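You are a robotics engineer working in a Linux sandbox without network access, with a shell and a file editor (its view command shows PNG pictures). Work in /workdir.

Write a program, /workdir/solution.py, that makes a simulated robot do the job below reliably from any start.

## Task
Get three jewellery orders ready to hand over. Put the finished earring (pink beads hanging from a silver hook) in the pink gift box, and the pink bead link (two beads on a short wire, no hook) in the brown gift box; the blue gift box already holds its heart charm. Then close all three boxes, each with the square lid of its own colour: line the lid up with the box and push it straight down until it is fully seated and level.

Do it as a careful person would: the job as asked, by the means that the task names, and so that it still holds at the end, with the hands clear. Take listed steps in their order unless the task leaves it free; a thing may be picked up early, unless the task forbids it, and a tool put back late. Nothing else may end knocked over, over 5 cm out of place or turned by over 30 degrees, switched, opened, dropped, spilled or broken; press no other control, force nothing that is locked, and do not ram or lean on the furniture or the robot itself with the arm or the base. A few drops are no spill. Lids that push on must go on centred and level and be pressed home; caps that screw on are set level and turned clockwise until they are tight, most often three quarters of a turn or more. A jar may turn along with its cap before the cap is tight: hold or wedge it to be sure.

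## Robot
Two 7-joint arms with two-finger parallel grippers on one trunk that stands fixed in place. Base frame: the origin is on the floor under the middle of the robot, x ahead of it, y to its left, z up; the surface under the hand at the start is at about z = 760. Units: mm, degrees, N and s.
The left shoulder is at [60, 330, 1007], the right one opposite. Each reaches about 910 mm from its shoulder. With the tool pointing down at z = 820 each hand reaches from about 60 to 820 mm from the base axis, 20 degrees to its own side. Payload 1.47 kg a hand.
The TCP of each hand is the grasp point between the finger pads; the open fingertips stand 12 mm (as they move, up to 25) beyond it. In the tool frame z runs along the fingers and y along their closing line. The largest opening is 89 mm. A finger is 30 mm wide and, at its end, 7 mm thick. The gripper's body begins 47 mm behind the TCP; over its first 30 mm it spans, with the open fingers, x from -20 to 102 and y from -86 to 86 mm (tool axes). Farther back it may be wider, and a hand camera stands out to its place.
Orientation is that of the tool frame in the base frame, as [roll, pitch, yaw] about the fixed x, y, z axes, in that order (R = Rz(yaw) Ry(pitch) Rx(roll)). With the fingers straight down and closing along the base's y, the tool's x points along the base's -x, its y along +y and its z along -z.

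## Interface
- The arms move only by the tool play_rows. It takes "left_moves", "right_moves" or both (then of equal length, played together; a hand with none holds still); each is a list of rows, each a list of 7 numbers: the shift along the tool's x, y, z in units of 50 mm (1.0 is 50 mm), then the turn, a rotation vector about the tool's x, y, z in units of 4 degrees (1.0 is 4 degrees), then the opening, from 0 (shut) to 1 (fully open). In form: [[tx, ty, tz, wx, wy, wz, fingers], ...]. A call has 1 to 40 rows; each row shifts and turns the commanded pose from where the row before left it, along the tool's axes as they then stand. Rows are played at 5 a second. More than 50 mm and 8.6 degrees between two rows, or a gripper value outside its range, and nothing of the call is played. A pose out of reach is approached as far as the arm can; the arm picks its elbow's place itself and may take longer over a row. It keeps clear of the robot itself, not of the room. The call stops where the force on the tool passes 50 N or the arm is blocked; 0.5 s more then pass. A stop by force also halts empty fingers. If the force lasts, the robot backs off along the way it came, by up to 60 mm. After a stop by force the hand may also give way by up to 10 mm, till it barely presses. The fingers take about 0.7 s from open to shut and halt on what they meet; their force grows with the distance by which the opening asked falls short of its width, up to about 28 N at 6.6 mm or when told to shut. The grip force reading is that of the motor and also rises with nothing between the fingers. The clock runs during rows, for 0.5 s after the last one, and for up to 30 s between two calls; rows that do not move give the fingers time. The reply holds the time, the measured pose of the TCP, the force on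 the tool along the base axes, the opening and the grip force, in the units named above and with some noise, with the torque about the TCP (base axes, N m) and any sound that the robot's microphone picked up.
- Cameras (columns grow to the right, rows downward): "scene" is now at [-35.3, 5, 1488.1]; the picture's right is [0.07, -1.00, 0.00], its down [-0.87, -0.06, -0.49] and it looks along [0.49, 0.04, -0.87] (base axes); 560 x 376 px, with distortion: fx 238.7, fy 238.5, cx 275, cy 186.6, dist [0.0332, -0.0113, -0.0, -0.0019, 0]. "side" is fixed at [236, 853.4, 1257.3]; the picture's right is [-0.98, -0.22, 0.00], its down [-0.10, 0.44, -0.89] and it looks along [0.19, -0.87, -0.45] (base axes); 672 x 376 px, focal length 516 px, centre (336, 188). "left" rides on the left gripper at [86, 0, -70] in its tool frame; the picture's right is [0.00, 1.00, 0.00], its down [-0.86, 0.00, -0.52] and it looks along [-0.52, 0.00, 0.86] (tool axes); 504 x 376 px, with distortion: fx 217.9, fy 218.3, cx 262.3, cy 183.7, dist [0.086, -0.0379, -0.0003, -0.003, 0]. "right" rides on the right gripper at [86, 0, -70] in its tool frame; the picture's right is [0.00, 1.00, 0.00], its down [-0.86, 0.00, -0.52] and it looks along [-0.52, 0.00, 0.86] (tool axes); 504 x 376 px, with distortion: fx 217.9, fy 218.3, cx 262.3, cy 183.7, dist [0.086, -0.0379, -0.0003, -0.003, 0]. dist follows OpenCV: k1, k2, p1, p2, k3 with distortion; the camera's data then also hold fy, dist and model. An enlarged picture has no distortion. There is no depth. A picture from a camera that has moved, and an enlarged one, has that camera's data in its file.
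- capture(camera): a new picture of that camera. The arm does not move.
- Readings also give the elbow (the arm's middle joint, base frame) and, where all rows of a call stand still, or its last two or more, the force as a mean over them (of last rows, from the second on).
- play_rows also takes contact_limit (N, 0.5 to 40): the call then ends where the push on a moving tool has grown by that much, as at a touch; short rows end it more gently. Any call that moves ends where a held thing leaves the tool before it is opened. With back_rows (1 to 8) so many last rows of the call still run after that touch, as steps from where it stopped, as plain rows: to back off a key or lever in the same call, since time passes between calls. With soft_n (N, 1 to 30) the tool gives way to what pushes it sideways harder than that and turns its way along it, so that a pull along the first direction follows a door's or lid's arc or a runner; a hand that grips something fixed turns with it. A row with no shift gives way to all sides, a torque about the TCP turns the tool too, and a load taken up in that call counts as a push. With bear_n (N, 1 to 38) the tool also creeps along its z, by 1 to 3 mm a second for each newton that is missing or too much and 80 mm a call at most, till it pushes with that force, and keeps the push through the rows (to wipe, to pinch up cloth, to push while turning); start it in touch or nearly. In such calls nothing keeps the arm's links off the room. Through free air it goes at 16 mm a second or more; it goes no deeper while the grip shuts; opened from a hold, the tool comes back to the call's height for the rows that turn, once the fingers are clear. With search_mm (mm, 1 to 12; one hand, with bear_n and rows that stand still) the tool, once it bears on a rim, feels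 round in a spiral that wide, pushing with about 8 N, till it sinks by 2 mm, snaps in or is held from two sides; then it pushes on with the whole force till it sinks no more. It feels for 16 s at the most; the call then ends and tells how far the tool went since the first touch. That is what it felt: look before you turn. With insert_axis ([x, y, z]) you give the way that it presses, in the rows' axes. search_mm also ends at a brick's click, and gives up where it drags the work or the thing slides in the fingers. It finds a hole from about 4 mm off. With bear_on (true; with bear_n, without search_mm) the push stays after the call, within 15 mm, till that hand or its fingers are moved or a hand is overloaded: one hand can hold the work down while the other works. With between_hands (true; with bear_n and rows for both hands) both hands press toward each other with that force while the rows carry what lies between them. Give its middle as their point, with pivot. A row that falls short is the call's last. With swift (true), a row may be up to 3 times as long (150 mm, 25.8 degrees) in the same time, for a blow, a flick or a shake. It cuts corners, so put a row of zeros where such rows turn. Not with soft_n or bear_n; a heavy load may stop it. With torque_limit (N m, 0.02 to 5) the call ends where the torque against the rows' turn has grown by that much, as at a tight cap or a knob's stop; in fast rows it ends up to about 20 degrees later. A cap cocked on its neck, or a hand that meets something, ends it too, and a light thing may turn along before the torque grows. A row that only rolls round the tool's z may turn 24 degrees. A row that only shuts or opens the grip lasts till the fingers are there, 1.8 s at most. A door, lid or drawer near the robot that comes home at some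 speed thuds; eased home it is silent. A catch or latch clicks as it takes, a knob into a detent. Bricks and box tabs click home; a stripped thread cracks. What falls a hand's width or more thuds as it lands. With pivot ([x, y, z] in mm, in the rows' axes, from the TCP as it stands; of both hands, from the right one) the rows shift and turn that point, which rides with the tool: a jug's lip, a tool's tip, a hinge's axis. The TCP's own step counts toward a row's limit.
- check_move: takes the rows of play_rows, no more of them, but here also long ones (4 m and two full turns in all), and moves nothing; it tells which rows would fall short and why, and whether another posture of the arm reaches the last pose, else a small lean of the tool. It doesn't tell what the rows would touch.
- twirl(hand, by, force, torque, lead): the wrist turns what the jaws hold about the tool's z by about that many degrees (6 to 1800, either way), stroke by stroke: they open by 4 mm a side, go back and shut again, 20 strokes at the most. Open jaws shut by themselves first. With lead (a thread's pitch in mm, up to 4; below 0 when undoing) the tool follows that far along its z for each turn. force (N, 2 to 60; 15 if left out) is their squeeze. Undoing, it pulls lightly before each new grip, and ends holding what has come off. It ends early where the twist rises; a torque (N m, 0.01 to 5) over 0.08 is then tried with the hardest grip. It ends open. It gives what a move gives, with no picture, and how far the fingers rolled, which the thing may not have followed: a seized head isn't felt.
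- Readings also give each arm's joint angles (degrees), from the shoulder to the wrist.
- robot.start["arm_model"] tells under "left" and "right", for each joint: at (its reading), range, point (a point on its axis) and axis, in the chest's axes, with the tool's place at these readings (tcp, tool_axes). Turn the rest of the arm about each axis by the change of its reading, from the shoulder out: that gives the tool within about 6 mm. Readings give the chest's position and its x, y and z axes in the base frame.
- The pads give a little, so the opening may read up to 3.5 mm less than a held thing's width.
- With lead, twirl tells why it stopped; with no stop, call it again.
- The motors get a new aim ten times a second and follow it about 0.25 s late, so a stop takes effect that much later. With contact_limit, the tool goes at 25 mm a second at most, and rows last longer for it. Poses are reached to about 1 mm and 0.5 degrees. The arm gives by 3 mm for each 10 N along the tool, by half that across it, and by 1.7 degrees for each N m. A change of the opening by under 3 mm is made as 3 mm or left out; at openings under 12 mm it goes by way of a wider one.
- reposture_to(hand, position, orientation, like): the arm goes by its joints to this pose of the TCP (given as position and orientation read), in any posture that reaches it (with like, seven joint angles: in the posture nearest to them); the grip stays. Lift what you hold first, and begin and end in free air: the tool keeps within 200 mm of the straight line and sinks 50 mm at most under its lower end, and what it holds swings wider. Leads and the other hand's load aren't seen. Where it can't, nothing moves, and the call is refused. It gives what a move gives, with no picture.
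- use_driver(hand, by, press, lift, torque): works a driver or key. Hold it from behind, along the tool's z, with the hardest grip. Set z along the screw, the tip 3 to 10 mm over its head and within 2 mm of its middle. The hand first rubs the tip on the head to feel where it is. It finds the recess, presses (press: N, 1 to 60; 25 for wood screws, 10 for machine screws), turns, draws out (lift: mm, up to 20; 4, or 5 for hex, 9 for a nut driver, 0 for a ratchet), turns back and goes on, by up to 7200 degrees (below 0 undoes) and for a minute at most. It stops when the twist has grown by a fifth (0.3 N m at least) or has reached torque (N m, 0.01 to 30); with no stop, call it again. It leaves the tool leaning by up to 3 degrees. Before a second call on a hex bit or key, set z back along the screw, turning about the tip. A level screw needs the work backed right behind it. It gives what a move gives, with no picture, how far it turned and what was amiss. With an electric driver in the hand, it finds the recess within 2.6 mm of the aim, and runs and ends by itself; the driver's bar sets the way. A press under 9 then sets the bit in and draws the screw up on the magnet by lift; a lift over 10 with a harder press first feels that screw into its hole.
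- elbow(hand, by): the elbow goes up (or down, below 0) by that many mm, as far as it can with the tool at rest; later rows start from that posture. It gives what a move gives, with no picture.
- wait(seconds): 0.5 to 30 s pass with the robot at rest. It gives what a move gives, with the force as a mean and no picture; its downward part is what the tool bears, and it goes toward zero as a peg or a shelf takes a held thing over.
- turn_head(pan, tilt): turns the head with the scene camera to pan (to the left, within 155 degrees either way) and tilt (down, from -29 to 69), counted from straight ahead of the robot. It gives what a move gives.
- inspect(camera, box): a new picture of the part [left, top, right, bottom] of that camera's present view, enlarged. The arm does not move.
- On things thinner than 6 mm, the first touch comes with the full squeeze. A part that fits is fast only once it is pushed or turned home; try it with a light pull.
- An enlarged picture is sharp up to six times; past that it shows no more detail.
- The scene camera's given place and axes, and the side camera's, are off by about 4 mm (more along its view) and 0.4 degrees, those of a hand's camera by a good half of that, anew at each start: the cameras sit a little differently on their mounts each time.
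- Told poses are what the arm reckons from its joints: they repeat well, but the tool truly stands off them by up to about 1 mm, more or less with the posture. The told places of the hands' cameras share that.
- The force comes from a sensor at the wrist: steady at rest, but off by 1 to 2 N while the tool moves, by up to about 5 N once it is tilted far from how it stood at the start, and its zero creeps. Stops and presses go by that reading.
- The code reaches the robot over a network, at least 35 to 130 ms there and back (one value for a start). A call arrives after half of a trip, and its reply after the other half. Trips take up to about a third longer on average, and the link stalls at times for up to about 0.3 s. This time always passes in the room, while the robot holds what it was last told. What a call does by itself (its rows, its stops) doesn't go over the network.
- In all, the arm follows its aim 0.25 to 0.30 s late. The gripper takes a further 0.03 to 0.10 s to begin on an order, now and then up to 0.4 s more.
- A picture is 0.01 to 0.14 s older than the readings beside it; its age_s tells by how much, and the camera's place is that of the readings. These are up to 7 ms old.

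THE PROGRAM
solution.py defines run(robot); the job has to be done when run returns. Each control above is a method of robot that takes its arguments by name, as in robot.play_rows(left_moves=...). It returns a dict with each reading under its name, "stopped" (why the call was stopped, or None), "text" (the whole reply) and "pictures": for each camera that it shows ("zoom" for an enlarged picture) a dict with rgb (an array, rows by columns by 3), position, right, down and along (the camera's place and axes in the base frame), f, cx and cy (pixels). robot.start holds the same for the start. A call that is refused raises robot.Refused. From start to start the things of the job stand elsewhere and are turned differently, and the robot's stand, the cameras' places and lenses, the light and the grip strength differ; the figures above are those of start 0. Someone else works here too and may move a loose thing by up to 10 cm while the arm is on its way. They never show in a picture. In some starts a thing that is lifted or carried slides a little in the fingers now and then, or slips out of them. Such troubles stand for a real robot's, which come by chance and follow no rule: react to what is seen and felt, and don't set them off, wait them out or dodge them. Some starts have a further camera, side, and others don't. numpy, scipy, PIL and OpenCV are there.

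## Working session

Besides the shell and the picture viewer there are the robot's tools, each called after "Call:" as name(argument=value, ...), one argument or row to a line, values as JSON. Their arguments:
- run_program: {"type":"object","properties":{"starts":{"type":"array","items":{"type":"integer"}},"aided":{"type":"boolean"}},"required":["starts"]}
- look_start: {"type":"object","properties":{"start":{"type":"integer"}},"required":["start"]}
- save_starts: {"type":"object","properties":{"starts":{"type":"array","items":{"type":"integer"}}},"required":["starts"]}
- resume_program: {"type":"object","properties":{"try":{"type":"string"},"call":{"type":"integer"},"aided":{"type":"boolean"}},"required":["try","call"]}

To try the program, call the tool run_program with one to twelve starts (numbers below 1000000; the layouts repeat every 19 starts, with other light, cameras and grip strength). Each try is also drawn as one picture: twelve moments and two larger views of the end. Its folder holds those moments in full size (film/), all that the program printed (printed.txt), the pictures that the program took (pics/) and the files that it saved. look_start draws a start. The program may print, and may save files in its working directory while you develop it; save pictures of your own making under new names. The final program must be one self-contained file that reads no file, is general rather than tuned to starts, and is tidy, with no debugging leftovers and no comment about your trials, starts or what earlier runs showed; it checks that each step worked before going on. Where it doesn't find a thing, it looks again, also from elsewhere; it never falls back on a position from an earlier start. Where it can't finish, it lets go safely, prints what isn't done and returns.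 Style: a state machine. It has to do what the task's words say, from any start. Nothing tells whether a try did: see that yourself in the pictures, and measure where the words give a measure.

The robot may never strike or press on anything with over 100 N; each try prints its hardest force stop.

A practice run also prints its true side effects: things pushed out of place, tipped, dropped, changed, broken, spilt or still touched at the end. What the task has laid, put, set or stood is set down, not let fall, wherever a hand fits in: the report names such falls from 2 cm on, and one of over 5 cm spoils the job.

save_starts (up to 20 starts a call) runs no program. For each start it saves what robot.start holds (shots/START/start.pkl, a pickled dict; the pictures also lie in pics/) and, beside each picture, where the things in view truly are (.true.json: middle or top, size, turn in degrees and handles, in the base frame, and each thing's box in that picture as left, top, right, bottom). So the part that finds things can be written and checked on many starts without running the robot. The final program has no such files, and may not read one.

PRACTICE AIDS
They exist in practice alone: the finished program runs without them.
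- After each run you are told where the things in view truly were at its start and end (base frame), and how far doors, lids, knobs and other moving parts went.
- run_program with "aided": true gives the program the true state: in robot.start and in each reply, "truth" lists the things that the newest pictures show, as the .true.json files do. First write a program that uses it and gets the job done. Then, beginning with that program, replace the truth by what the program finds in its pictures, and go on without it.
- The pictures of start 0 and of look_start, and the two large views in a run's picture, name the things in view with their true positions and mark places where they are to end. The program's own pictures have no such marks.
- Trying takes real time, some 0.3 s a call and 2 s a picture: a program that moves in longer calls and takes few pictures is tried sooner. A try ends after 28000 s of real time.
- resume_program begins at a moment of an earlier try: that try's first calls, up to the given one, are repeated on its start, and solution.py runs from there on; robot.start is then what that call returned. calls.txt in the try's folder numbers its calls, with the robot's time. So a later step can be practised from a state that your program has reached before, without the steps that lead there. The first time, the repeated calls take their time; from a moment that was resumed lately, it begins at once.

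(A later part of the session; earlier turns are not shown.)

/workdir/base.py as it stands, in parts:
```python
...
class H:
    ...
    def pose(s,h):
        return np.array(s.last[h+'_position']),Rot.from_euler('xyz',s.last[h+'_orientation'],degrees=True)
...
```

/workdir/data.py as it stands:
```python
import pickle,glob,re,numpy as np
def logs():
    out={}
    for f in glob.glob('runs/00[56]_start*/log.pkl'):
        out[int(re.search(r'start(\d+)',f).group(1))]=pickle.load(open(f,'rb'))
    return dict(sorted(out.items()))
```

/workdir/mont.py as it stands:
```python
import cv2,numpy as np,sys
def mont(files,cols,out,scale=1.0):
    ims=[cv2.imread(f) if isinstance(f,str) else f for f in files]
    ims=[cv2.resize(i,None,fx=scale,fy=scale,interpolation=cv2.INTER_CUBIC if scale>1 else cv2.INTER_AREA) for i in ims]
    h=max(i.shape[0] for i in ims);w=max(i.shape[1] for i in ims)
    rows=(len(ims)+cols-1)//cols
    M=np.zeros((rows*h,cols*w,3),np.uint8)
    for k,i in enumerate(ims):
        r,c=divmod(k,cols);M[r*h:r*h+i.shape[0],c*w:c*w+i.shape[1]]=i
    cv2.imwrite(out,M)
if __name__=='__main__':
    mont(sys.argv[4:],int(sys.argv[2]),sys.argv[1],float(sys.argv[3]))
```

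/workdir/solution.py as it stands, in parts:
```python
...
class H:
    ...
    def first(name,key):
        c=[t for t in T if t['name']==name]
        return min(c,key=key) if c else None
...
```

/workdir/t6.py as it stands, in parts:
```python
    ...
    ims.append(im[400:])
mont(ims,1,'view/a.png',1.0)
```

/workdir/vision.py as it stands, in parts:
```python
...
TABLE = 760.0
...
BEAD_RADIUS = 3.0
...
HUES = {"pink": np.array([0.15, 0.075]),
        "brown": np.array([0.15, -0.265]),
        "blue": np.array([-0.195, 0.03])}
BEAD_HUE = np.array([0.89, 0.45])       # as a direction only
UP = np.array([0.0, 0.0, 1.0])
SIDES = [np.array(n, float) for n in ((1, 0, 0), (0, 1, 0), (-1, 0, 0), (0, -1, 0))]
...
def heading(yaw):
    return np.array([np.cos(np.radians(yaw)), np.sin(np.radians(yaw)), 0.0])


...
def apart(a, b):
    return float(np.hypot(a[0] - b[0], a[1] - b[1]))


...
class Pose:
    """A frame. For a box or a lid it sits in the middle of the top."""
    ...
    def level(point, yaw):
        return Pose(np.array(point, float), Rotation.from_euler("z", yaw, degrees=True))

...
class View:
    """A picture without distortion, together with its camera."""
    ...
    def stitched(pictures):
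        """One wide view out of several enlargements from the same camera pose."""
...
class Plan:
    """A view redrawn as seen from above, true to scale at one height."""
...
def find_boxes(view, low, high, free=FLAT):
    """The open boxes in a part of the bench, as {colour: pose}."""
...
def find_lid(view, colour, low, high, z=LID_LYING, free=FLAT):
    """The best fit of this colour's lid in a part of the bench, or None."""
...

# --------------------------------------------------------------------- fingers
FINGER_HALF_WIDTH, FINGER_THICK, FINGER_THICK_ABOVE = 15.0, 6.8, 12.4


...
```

```bash
cd /workdir && python3 - <<'E'
s=open('vision.py').read()
s=s[:s.index('\n\n# --------------------------------------------------------------------- fingers')]
s=s.replace('BEAD_HUE = np.array([0.89, 0.45])       # as a direction only\n','')
s+='''

# ------------------------------------------------------------------- jewellery
@dataclass
class Jewel:
    """A pair of beads. Its x axis runs along the wire, toward the hook if there is one."""
    pose: Pose
    score: float
    wire: np.ndarray            # points of the bare wire that hangs on the beads

    @property
    def kind(self):
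        return "earring" if len(self.wire) > 25 else "link"


def disc(radius):
    size = 2 * int(round(radius)) + 1
    return cv2.getStructuringElement(cv2.MORPH_ELLIPSE, (size, size))


def attached_wire(view, centre):
    """Thin dark or glinting lines that run on from the beads, beyond their own loops."""
    plan = Plan.around(view, centre, 40, TABLE + 1.5, 0.5)
    light = cv2.GaussianBlur(plan.light, (0, 0), 0.7)
    dark = cv2.morphologyEx(light, cv2.MORPH_BLACKHAT, disc(4))
    points = plan.points(np.moveaxis(np.indices(dark.shape), 0, -1))
    out = np.linalg.norm(points[..., :2] - centre[:2], axis=2)
    thin = plan.seen & (dark > max(0.09, 3.5 * np.median(dark)))
    labels, _ = ndimage.label(cv2.dilate(thin.astype(np.uint8), disc(2)) | (out < 7))
    return points[thin & (labels == labels[80, 80]) & (out > 12.5)]


def find_jewels(view, low, high, step, least):
    """Pairs of pink beads in a part of the bench, the likeliest first."""
    plan = Plan(view, low, high, TABLE + BEAD_RADIUS, step)
    hue = cv2.GaussianBlur(plan.hue, (0, 0), 0.8 / step)
    magenta = np.minimum(hue.sum(2), 3 * hue[..., 1] + 0.35)
    pink = np.clip(cv2.morphologyEx(magenta, cv2.MORPH_TOPHAT, disc(6 / step)) / 0.25, 0, 1)
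    pink *= plan.seen & (plan.light > np.median(plan.light[plan.seen]) - 1.1)
    reach = int(13 / step)
    x, y = np.mgrid[-reach:reach + 1, -reach:reach + 1] * step
    yaws, scores = np.arange(0, 180, 15), []
    for yaw in yaws:
        c, s, _ = heading(yaw)
        along, across = c * x + s * y, c * y - s * x
        beads = [np.exp(-((along - at) ** 2 + across ** 2) / 4.5) for at in (-3.2, 3.2)]
        ring = np.exp(-(np.hypot(np.maximum(np.abs(along) - 4, 0), across) - 7.5) ** 2 / 2)
        one, other, around = (cv2.filter2D(pink, -1, (k / k.sum()).astype(np.float32))
                              for k in (*beads, ring))
        scores.append(np.sqrt(np.maximum(one * other, 0)) - 1.5 * around)
    best = np.max(scores, 0)
    peaks = np.argwhere((best == ndimage.maximum_filter(best, int(16 / step))) & (best > least))
    jewels = []
    for cell in sorted(map(tuple, peaks), key=lambda cell: -best[cell])[:8]:
        turns = np.array([score[cell] for score in scores])
        yaw = np.degrees(np.angle(turns @ np.exp(2j * np.radians(yaws)))) / 2
        centre = plan.points(cell)
        wire = attached_wire(view, centre)
        if ((wire - centre) @ heading(yaw)).sum() < 0:
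            yaw += 180
        jewels.append(Jewel(Pose.level(centre, yaw), float(best[cell]), wire))
    return jewels
'''
open('vision.py','w').write(s)
E
cat > t9.py <<'E'
from data import logs
from vision import *
import pickle,time
L=logs();TR=pickle.load(open('jewel_truth.pkl','rb'))
for s,log in L.items():
    v=View.stitched([e['pic'] for e in log if e['tag']=='tile'])
    t=time.time();J=find_jewels(v,(170,-620),(880,660),1.0,0.1);t=time.time()-t
    def name(j): return 'E' if apart(j.pose.p,TR[s][0])<32 else 'L' if apart(j.pose.p,TR[s][1])<18 else '-'
    print(s,' '.join(f"{name(j)}{j.score:.2f}/{len(j.wire)}" for j in J[:6]),end=' || ')
    for e in log:
        if e['tag'].startswith('jewel_'):
            p=np.array(e['last'][e['tag'][6:]+'_position'])
            J=find_jewels(View(e['pic']),p-70,p+70,0.5,0.1)
            print(e['tag'][6],' '.join(f"{name(j)}{j.score:.2f}/{len(j.wire)}" for j in J[:3]),end=' | ')
    print()
print(t)
E
python3 t9.py
```

```text
1 -0.92/42 -0.88/61 -0.82/51 E0.76/23 L0.76/0 -0.71/704 || l L0.72/0 | 
2 L0.81/0 E0.80/158 -0.74/0 -0.67/767 -0.61/1155 -0.57/785 || l L0.82/0 | 
3 L0.76/0 -0.74/682 -0.71/266 -0.65/327 -0.59/856 -0.50/0 || r E0.80/229 | l L0.77/0 -0.47/1578 -0.43/987 | 
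4 E0.73/26 L0.70/0 -0.69/513 -0.65/0 -0.61/264 -0.51/0 || r E0.73/237 | l L0.81/0 | 
5 -0.83/13 E0.78/168 -0.70/5 L0.69/0 -0.67/3153 -0.60/0 || l L0.84/0 | 
6 E0.81/81 -0.76/0 L0.75/0 -0.72/144 -0.61/59 -0.61/384 || r E0.83/97 | l L0.79/0 | 
7 L0.75/0 E0.66/1365 -0.64/1632 -0.58/9 -0.58/1999 -0.56/1448 || l L0.80/0 -0.46/1726 -0.43/1968 | 
8 L0.81/0 E0.79/104 -0.73/589 -0.62/367 -0.52/0 -0.52/0 || r E0.79/256 -0.50/110 -0.22/0 | l L0.82/0 -0.19/0 | 
9 L0.76/0 -0.74/492 E0.68/0 -0.56/535 -0.48/0 -0.47/0 || l L0.81/0 | 
10 E0.80/324 -0.74/32 L0.74/0 -0.60/845 -0.54/1037 -0.53/0 || r E0.81/285 -0.44/112 | l L0.83/0 -0.20/1298 -0.16/1410 | 
11 E0.65/0 -0.64/0 -0.62/393 L0.58/0 -0.55/610 -0.53/469 || l  | 
12 L0.83/0 E0.76/240 -0.62/1458 -0.62/766 -0.57/964 -0.55/0 || l L0.84/0 | 
13 L0.83/0 -0.80/0 E0.74/87 -0.73/0 -0.62/845 -0.62/241 || l L0.78/0 -0.63/776 -0.14/1028 | 
14 -0.87/0 E0.74/89 -0.73/0 -0.71/0 L0.69/0 -0.66/0 || r E0.78/99 | l L0.81/0 | 
15 L0.80/0 E0.78/165 -0.69/560 -0.55/52 -0.53/0 -0.51/0 || l  | 
16 -0.83/90 -0.81/5231 -0.79/3602 E0.77/231 L0.73/0 -0.71/0 || l L0.81/0 -0.69/572 | 
17 E0.77/73 L0.77/0 -0.73/0 -0.69/14 -0.65/0 -0.58/2565 || r E0.83/291 | l L0.81/0 -0.12/0 | 
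18 -0.80/0 L0.78/0 E0.77/316 -0.75/22 -0.59/727 -0.56/0 || r E0.79/309 -0.29/256 | l L0.84/0 -0.71/291 -0.10/822 | 
19 -0.83/0 E0.76/118 L0.70/0 -0.68/2741 -0.67/0 -0.65/0 || r E0.83/195 -0.46/491 | l L0.80/0 | 
1.6902680397033691
```

```bash
cd /workdir && cat > t10.py <<'E'
from data import logs
from vision import *
from mont import mont
import pickle,time
L=logs();TR=pickle.load(open('jewel_truth.pkl','rb'))
C=[]
for s,log in L.items():
    v=View.stitched([e['pic'] for e in log if e['tag']=='tile'])
    J=find_jewels(v,(170,-620),(880,660),1.0,0.1)
    def name(j): return 'E' if apart(j.pose.p,TR[s][0])<32 else 'L' if apart(j.pose.p,TR[s][1])<18 else '-'
    for j in J:
        if name(j)=='-':
            p=Plan.around(v,j.pose.p,30,763,0.5); im=np.ascontiguousarray(p.rgb[::-1,::-1,::-1].astype(np.uint8))
            cv2.putText(im,f'{s} {j.score:.2f}',(2,12),0,0.45,(0,0,255),1); C.append((j.score,im))
C.sort(key=lambda c:-c[0])
mont([c[1] for c in C[:44]],11,'view/a.png',1.0)
E
python3 t10.py
```

```text
(no output)
```

View /workdir/view/a.png

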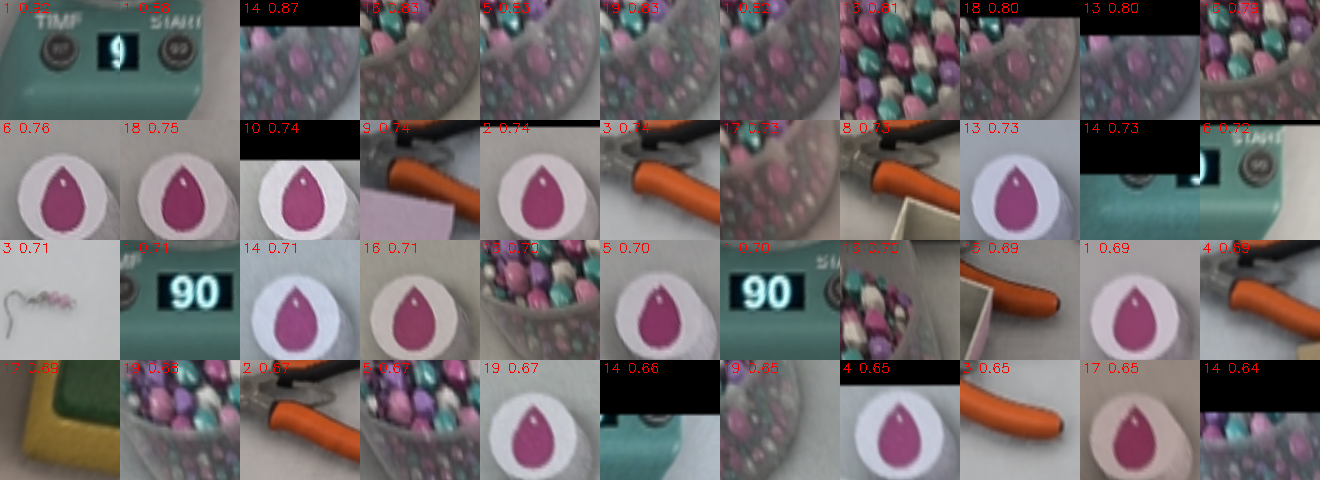

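```bash
cd /workdir && python3 - <<'E'
s=open('vision.py').read()
a=s.index('    magenta = np.minimum(');b=s.index('    peaks = np.argwhere((best == ndimage.maximum_filter(best, int(16')
s=s[:a]+'''    magenta = np.minimum(hue.sum(2), 3 * hue[..., 1] + 0.35)
    spots = cv2.morphologyEx(magenta, cv2.MORPH_TOPHAT, disc(6 / step))
    pink = np.clip(np.minimum(spots, magenta + 0.1) / 0.25, 0, 1) * plan.seen
    pink *= (hue[..., 0] < 0.45) & (plan.light > np.median(plan.light[plan.seen]) - 1.1)
    not_bare = np.clip(np.abs(hue - np.median(hue[plan.seen], 0)).max(2) / 0.06 - 0.5, 0, 1)
    reach = int(16 / step)
    x, y = np.mgrid[-reach:reach + 1, -reach:reach + 1] * step

    def mean(layer, weights):
        return cv2.filter2D(layer.astype(np.float32), -1, weights / weights.sum())

    yaws, scores = np.arange(0, 180, 15), []
    for yaw in yaws:
        c, s, _ = heading(yaw)
        along, across = c * x + s * y, c * y - s * x
        one, other = (mean(pink, np.exp(-((along - at) ** 2 + across ** 2) / 4.5))
                      for at in (-3.2, 3.2))
        out = np.hypot(np.maximum(np.abs(along) - 4, 0), across)
        around = mean(pink, np.exp(-(out - 7.5) ** 2 / 2))
        scores.append(np.sqrt(np.maximum(one * other, 0)) - around)
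    best = np.max(scores, 0) - 0.6 * mean(not_bare, np.exp(-(np.hypot(x, y) - 12) ** 2 / 8))
'''+s[b:]
open('vision.py','w').write(s)
E
sed -i 's/<32 else/<40 else/' t9.py t10.py; python3 t9.py & python3 t10.py; wait
```

```text
1 E0.77/23 L0.77/0 -0.50/51 -0.49/0 -0.49/1966 -0.48/173 || l L0.74/0 | 
2 L0.81/0 E0.81/158 -0.52/2 -0.47/0 -0.46/0 -0.45/0 || l L0.83/0 | 
3 L0.77/0 E0.72/266 -0.47/0 -0.45/0 -0.44/0 -0.43/0 || r E0.82/229 | l L0.78/0 | 
4 E0.74/26 L0.71/0 -0.47/0 -0.45/0 -0.45/0 -0.45/0 || r E0.74/237 | l L0.82/0 | 
5 E0.79/168 L0.70/0 -0.59/13 -0.45/0 -0.44/0 -0.44/0 || l L0.85/0 | 
6 E0.81/81 L0.75/0 -0.50/0 -0.48/0 -0.46/0 -0.46/0 || r E0.84/97 | l L0.80/0 | 
7 L0.76/0 -0.47/0 -0.47/0 -0.47/0 -0.46/0 E0.45/1365 || l L0.82/0 | 
8 L0.82/0 E0.80/104 -0.49/0 -0.48/0 -0.48/0 -0.47/0 || r E0.81/256 -0.51/110 | l L0.83/0 | 
9 L0.77/0 E0.69/0 -0.45/0 -0.44/0 -0.44/0 -0.43/0 || l L0.82/0 | 
10 E0.81/324 L0.75/0 -0.50/0 -0.49/0 -0.49/0 -0.49/0 || r E0.82/285 -0.32/112 | l L0.84/0 | 
11 E0.67/0 L0.60/0 -0.45/0 -0.45/0 -0.42/0 -0.41/0 || l  | 
12 L0.84/0 E0.77/240 -0.52/0 -0.52/0 -0.49/0 -0.48/0 || l L0.85/0 | 
13 L0.83/0 E0.75/87 -0.47/0 -0.47/0 -0.45/0 -0.45/0 || l L0.80/0 | 
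14 E0.76/89 L0.70/0 -0.61/0 -0.51/44 -0.46/0 -0.44/0 || r E0.80/99 | l L0.82/0 | 
15 L0.81/0 E0.77/165 -0.49/0 -0.49/0 -0.48/0 -0.48/0 || l  | 
16 E0.78/231 L0.75/0 -0.62/3153 -0.60/90 -0.52/333 -0.50/104 || l L0.83/0 | 
17 E0.78/73 L0.78/0 -0.47/0 -0.45/0 -0.44/0 -0.44/0 || r E0.84/291 | l L0.82/0 | 
18 L0.79/0 E0.78/316 -0.57/0 -0.52/0 -0.51/0 -0.50/0 || r E0.81/309 | l L0.84/0 | 
19 E0.77/118 L0.72/0 -0.61/0 -0.58/0 -0.43/0 -0.43/0 || r E0.84/195 -0.35/491 | l L0.81/0 | 
1.7976057529449463
```

View /workdir/view/a.png

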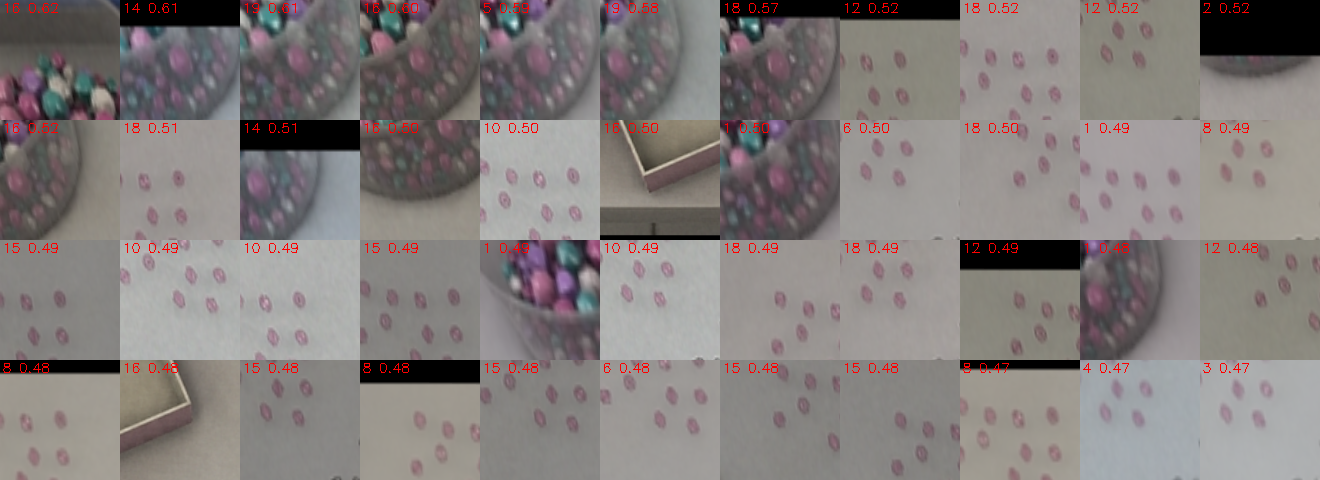

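```bash
cd /workdir && cat > t11.py <<'E'
from data import logs
from vision import *
import pickle
L=logs();TR=pickle.load(open('jewel_truth.pkl','rb'))
S={'L':(60,330),'R':(60,-330)}
W={}
for s,log in L.items():
    v=View.stitched([e['pic'] for e in log if e['tag']=='tile'])
    B=find_boxes(v,(170,-620),(880,660)); D={c:find_lid(v,c,(170,-620),(880,660)).pose for c in HUES}
    W[s]=(B,D)
    out=[]
    for n,a,b in [('E',TR[s][0],B['pink'].p),('K',TR[s][1],B['brown'].p)]+[(c[:2],D[c].p,B[c].p) for c in HUES]:
        h=min(S,key=lambda h:max(apart(S[h],a),apart(S[h],b)))
        out.append(f"{n}:{h} {apart(S[h],a):.0f}/{apart(S[h],b):.0f}")
    print(s,'  '.join(out))
pickle.dump(W,open('layouts.pkl','wb'))
E
python3 t11.py; python3 - <<'E'
import pickle
d=pickle.load(open('/workdir/shots/0/start.pkl','rb'))
for j in d['arm_model']['left']['joints'] if 'joints' in d['arm_model']['left'] else [d['arm_model']['left']]: print(j)
print([k for k in d])
E
```

```text
1 E:R 725/534  K:L 540/402  pi:R 488/534  br:L 453/402  bl:L 395/452
2 E:R 467/484  K:L 740/621  pi:R 327/484  br:R 413/465  bl:L 337/491
3 E:R 475/593  K:L 633/622  pi:R 566/593  br:R 394/432  bl:L 567/558
4 E:R 393/516  K:L 551/584  pi:R 509/516  br:R 560/478  bl:L 563/520
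5 E:R 684/517  K:L 483/365  pi:R 427/517  br:R 323/510  bl:L 320/471
6 E:R 417/708  K:L 559/361  pi:L 608/698  br:L 584/361  bl:L 458/477
7 E:R 691/528  K:R 624/381  pi:R 451/528  br:R 523/381  bl:L 514/525
8 E:R 590/587  K:L 653/618  pi:R 515/587  br:R 482/508  bl:L 463/580
9 E:R 596/586  K:L 643/604  pi:R 651/586  br:R 430/480  bl:L 560/562
10 E:R 463/580  K:L 703/619  pi:R 469/580  br:R 536/477  bl:L 305/459
11 E:R 548/495  K:L 700/540  pi:R 430/495  br:R 304/368  bl:L 546/483
12 E:L 666/628  K:L 627/497  pi:R 617/666  br:R 426/521  bl:L 503/541
13 E:R 531/546  K:R 619/488  pi:R 487/546  br:R 398/488  bl:L 320/480
14 E:R 311/526  K:L 525/537  pi:R 491/526  br:R 501/437  bl:L 388/472
15 E:R 621/598  K:L 684/454  pi:R 527/598  br:R 417/508  bl:L 428/523
16 E:R 693/430  K:L 596/264  pi:R 270/430  br:R 322/533  bl:L 356/357
17 E:R 465/543  K:L 481/476  pi:R 481/543  br:R 325/440  bl:L 351/476
18 E:R 332/526  K:R 640/485  pi:R 383/526  br:R 465/485  bl:L 435/500
19 E:R 456/495  K:L 499/450  pi:R 361/495  br:R 328/416  bl:L 342/450
{'at': [39.54, -15.11, -14.0, 116.55, -3.69, 78.22, -153.26], 'range': [[-175.0, 175.0], [-116.0, 118.0], [-175.0, 175.0], [-3.0, 181.0], [-175.0, 175.0], [-95.0, 178.0], [-175.0, 175.0]], 'point': [[60.0, 330.0, 0.0], [60.0, 330.0, 0.0], [1.1, 378.6, 282.9], [47.1, 357.1, 296.1], [362.8, 203.5, 301.5], [362.8, 203.5, 301.5], [430.6, 169.3, 204.5]], 'axis': [[0.0, 0.0, -1.0], [0.6366, 0.7712, 0.0], [0.2011, -0.166, -0.9654], [0.4376, 0.897, -0.0631], [-0.8739, 0.4407, 0.2052], [0.4503, 0.8929, -0.0001], [0.001, -0.0004, 1.0]], 'slides': [False, False, False, False, False, False, False], 'tcp': [430.4, 169.4, 54.7], 'tool_axes': [[-1.0, 0.0003, 0.001], [0.0003, 1.0, 0.0004], [-0.001, 0.0004, -1.0]]}
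['stopped', 'text', 'clock', 'left_position', 'left_orientation', 'left_force', 'left_torque', 'left_opening', 'left_grasp_force', 'left_joint angles', 'left_elbow', 'right_position', 'right_orientation', 'right_force', 'right_torque', 'right_opening', 'right_grasp_force', 'right_joint angles', 'right_elbow', 'chest position', 'chest axes', 'head pan, tilt', 'pictures', 'arm_model']
```

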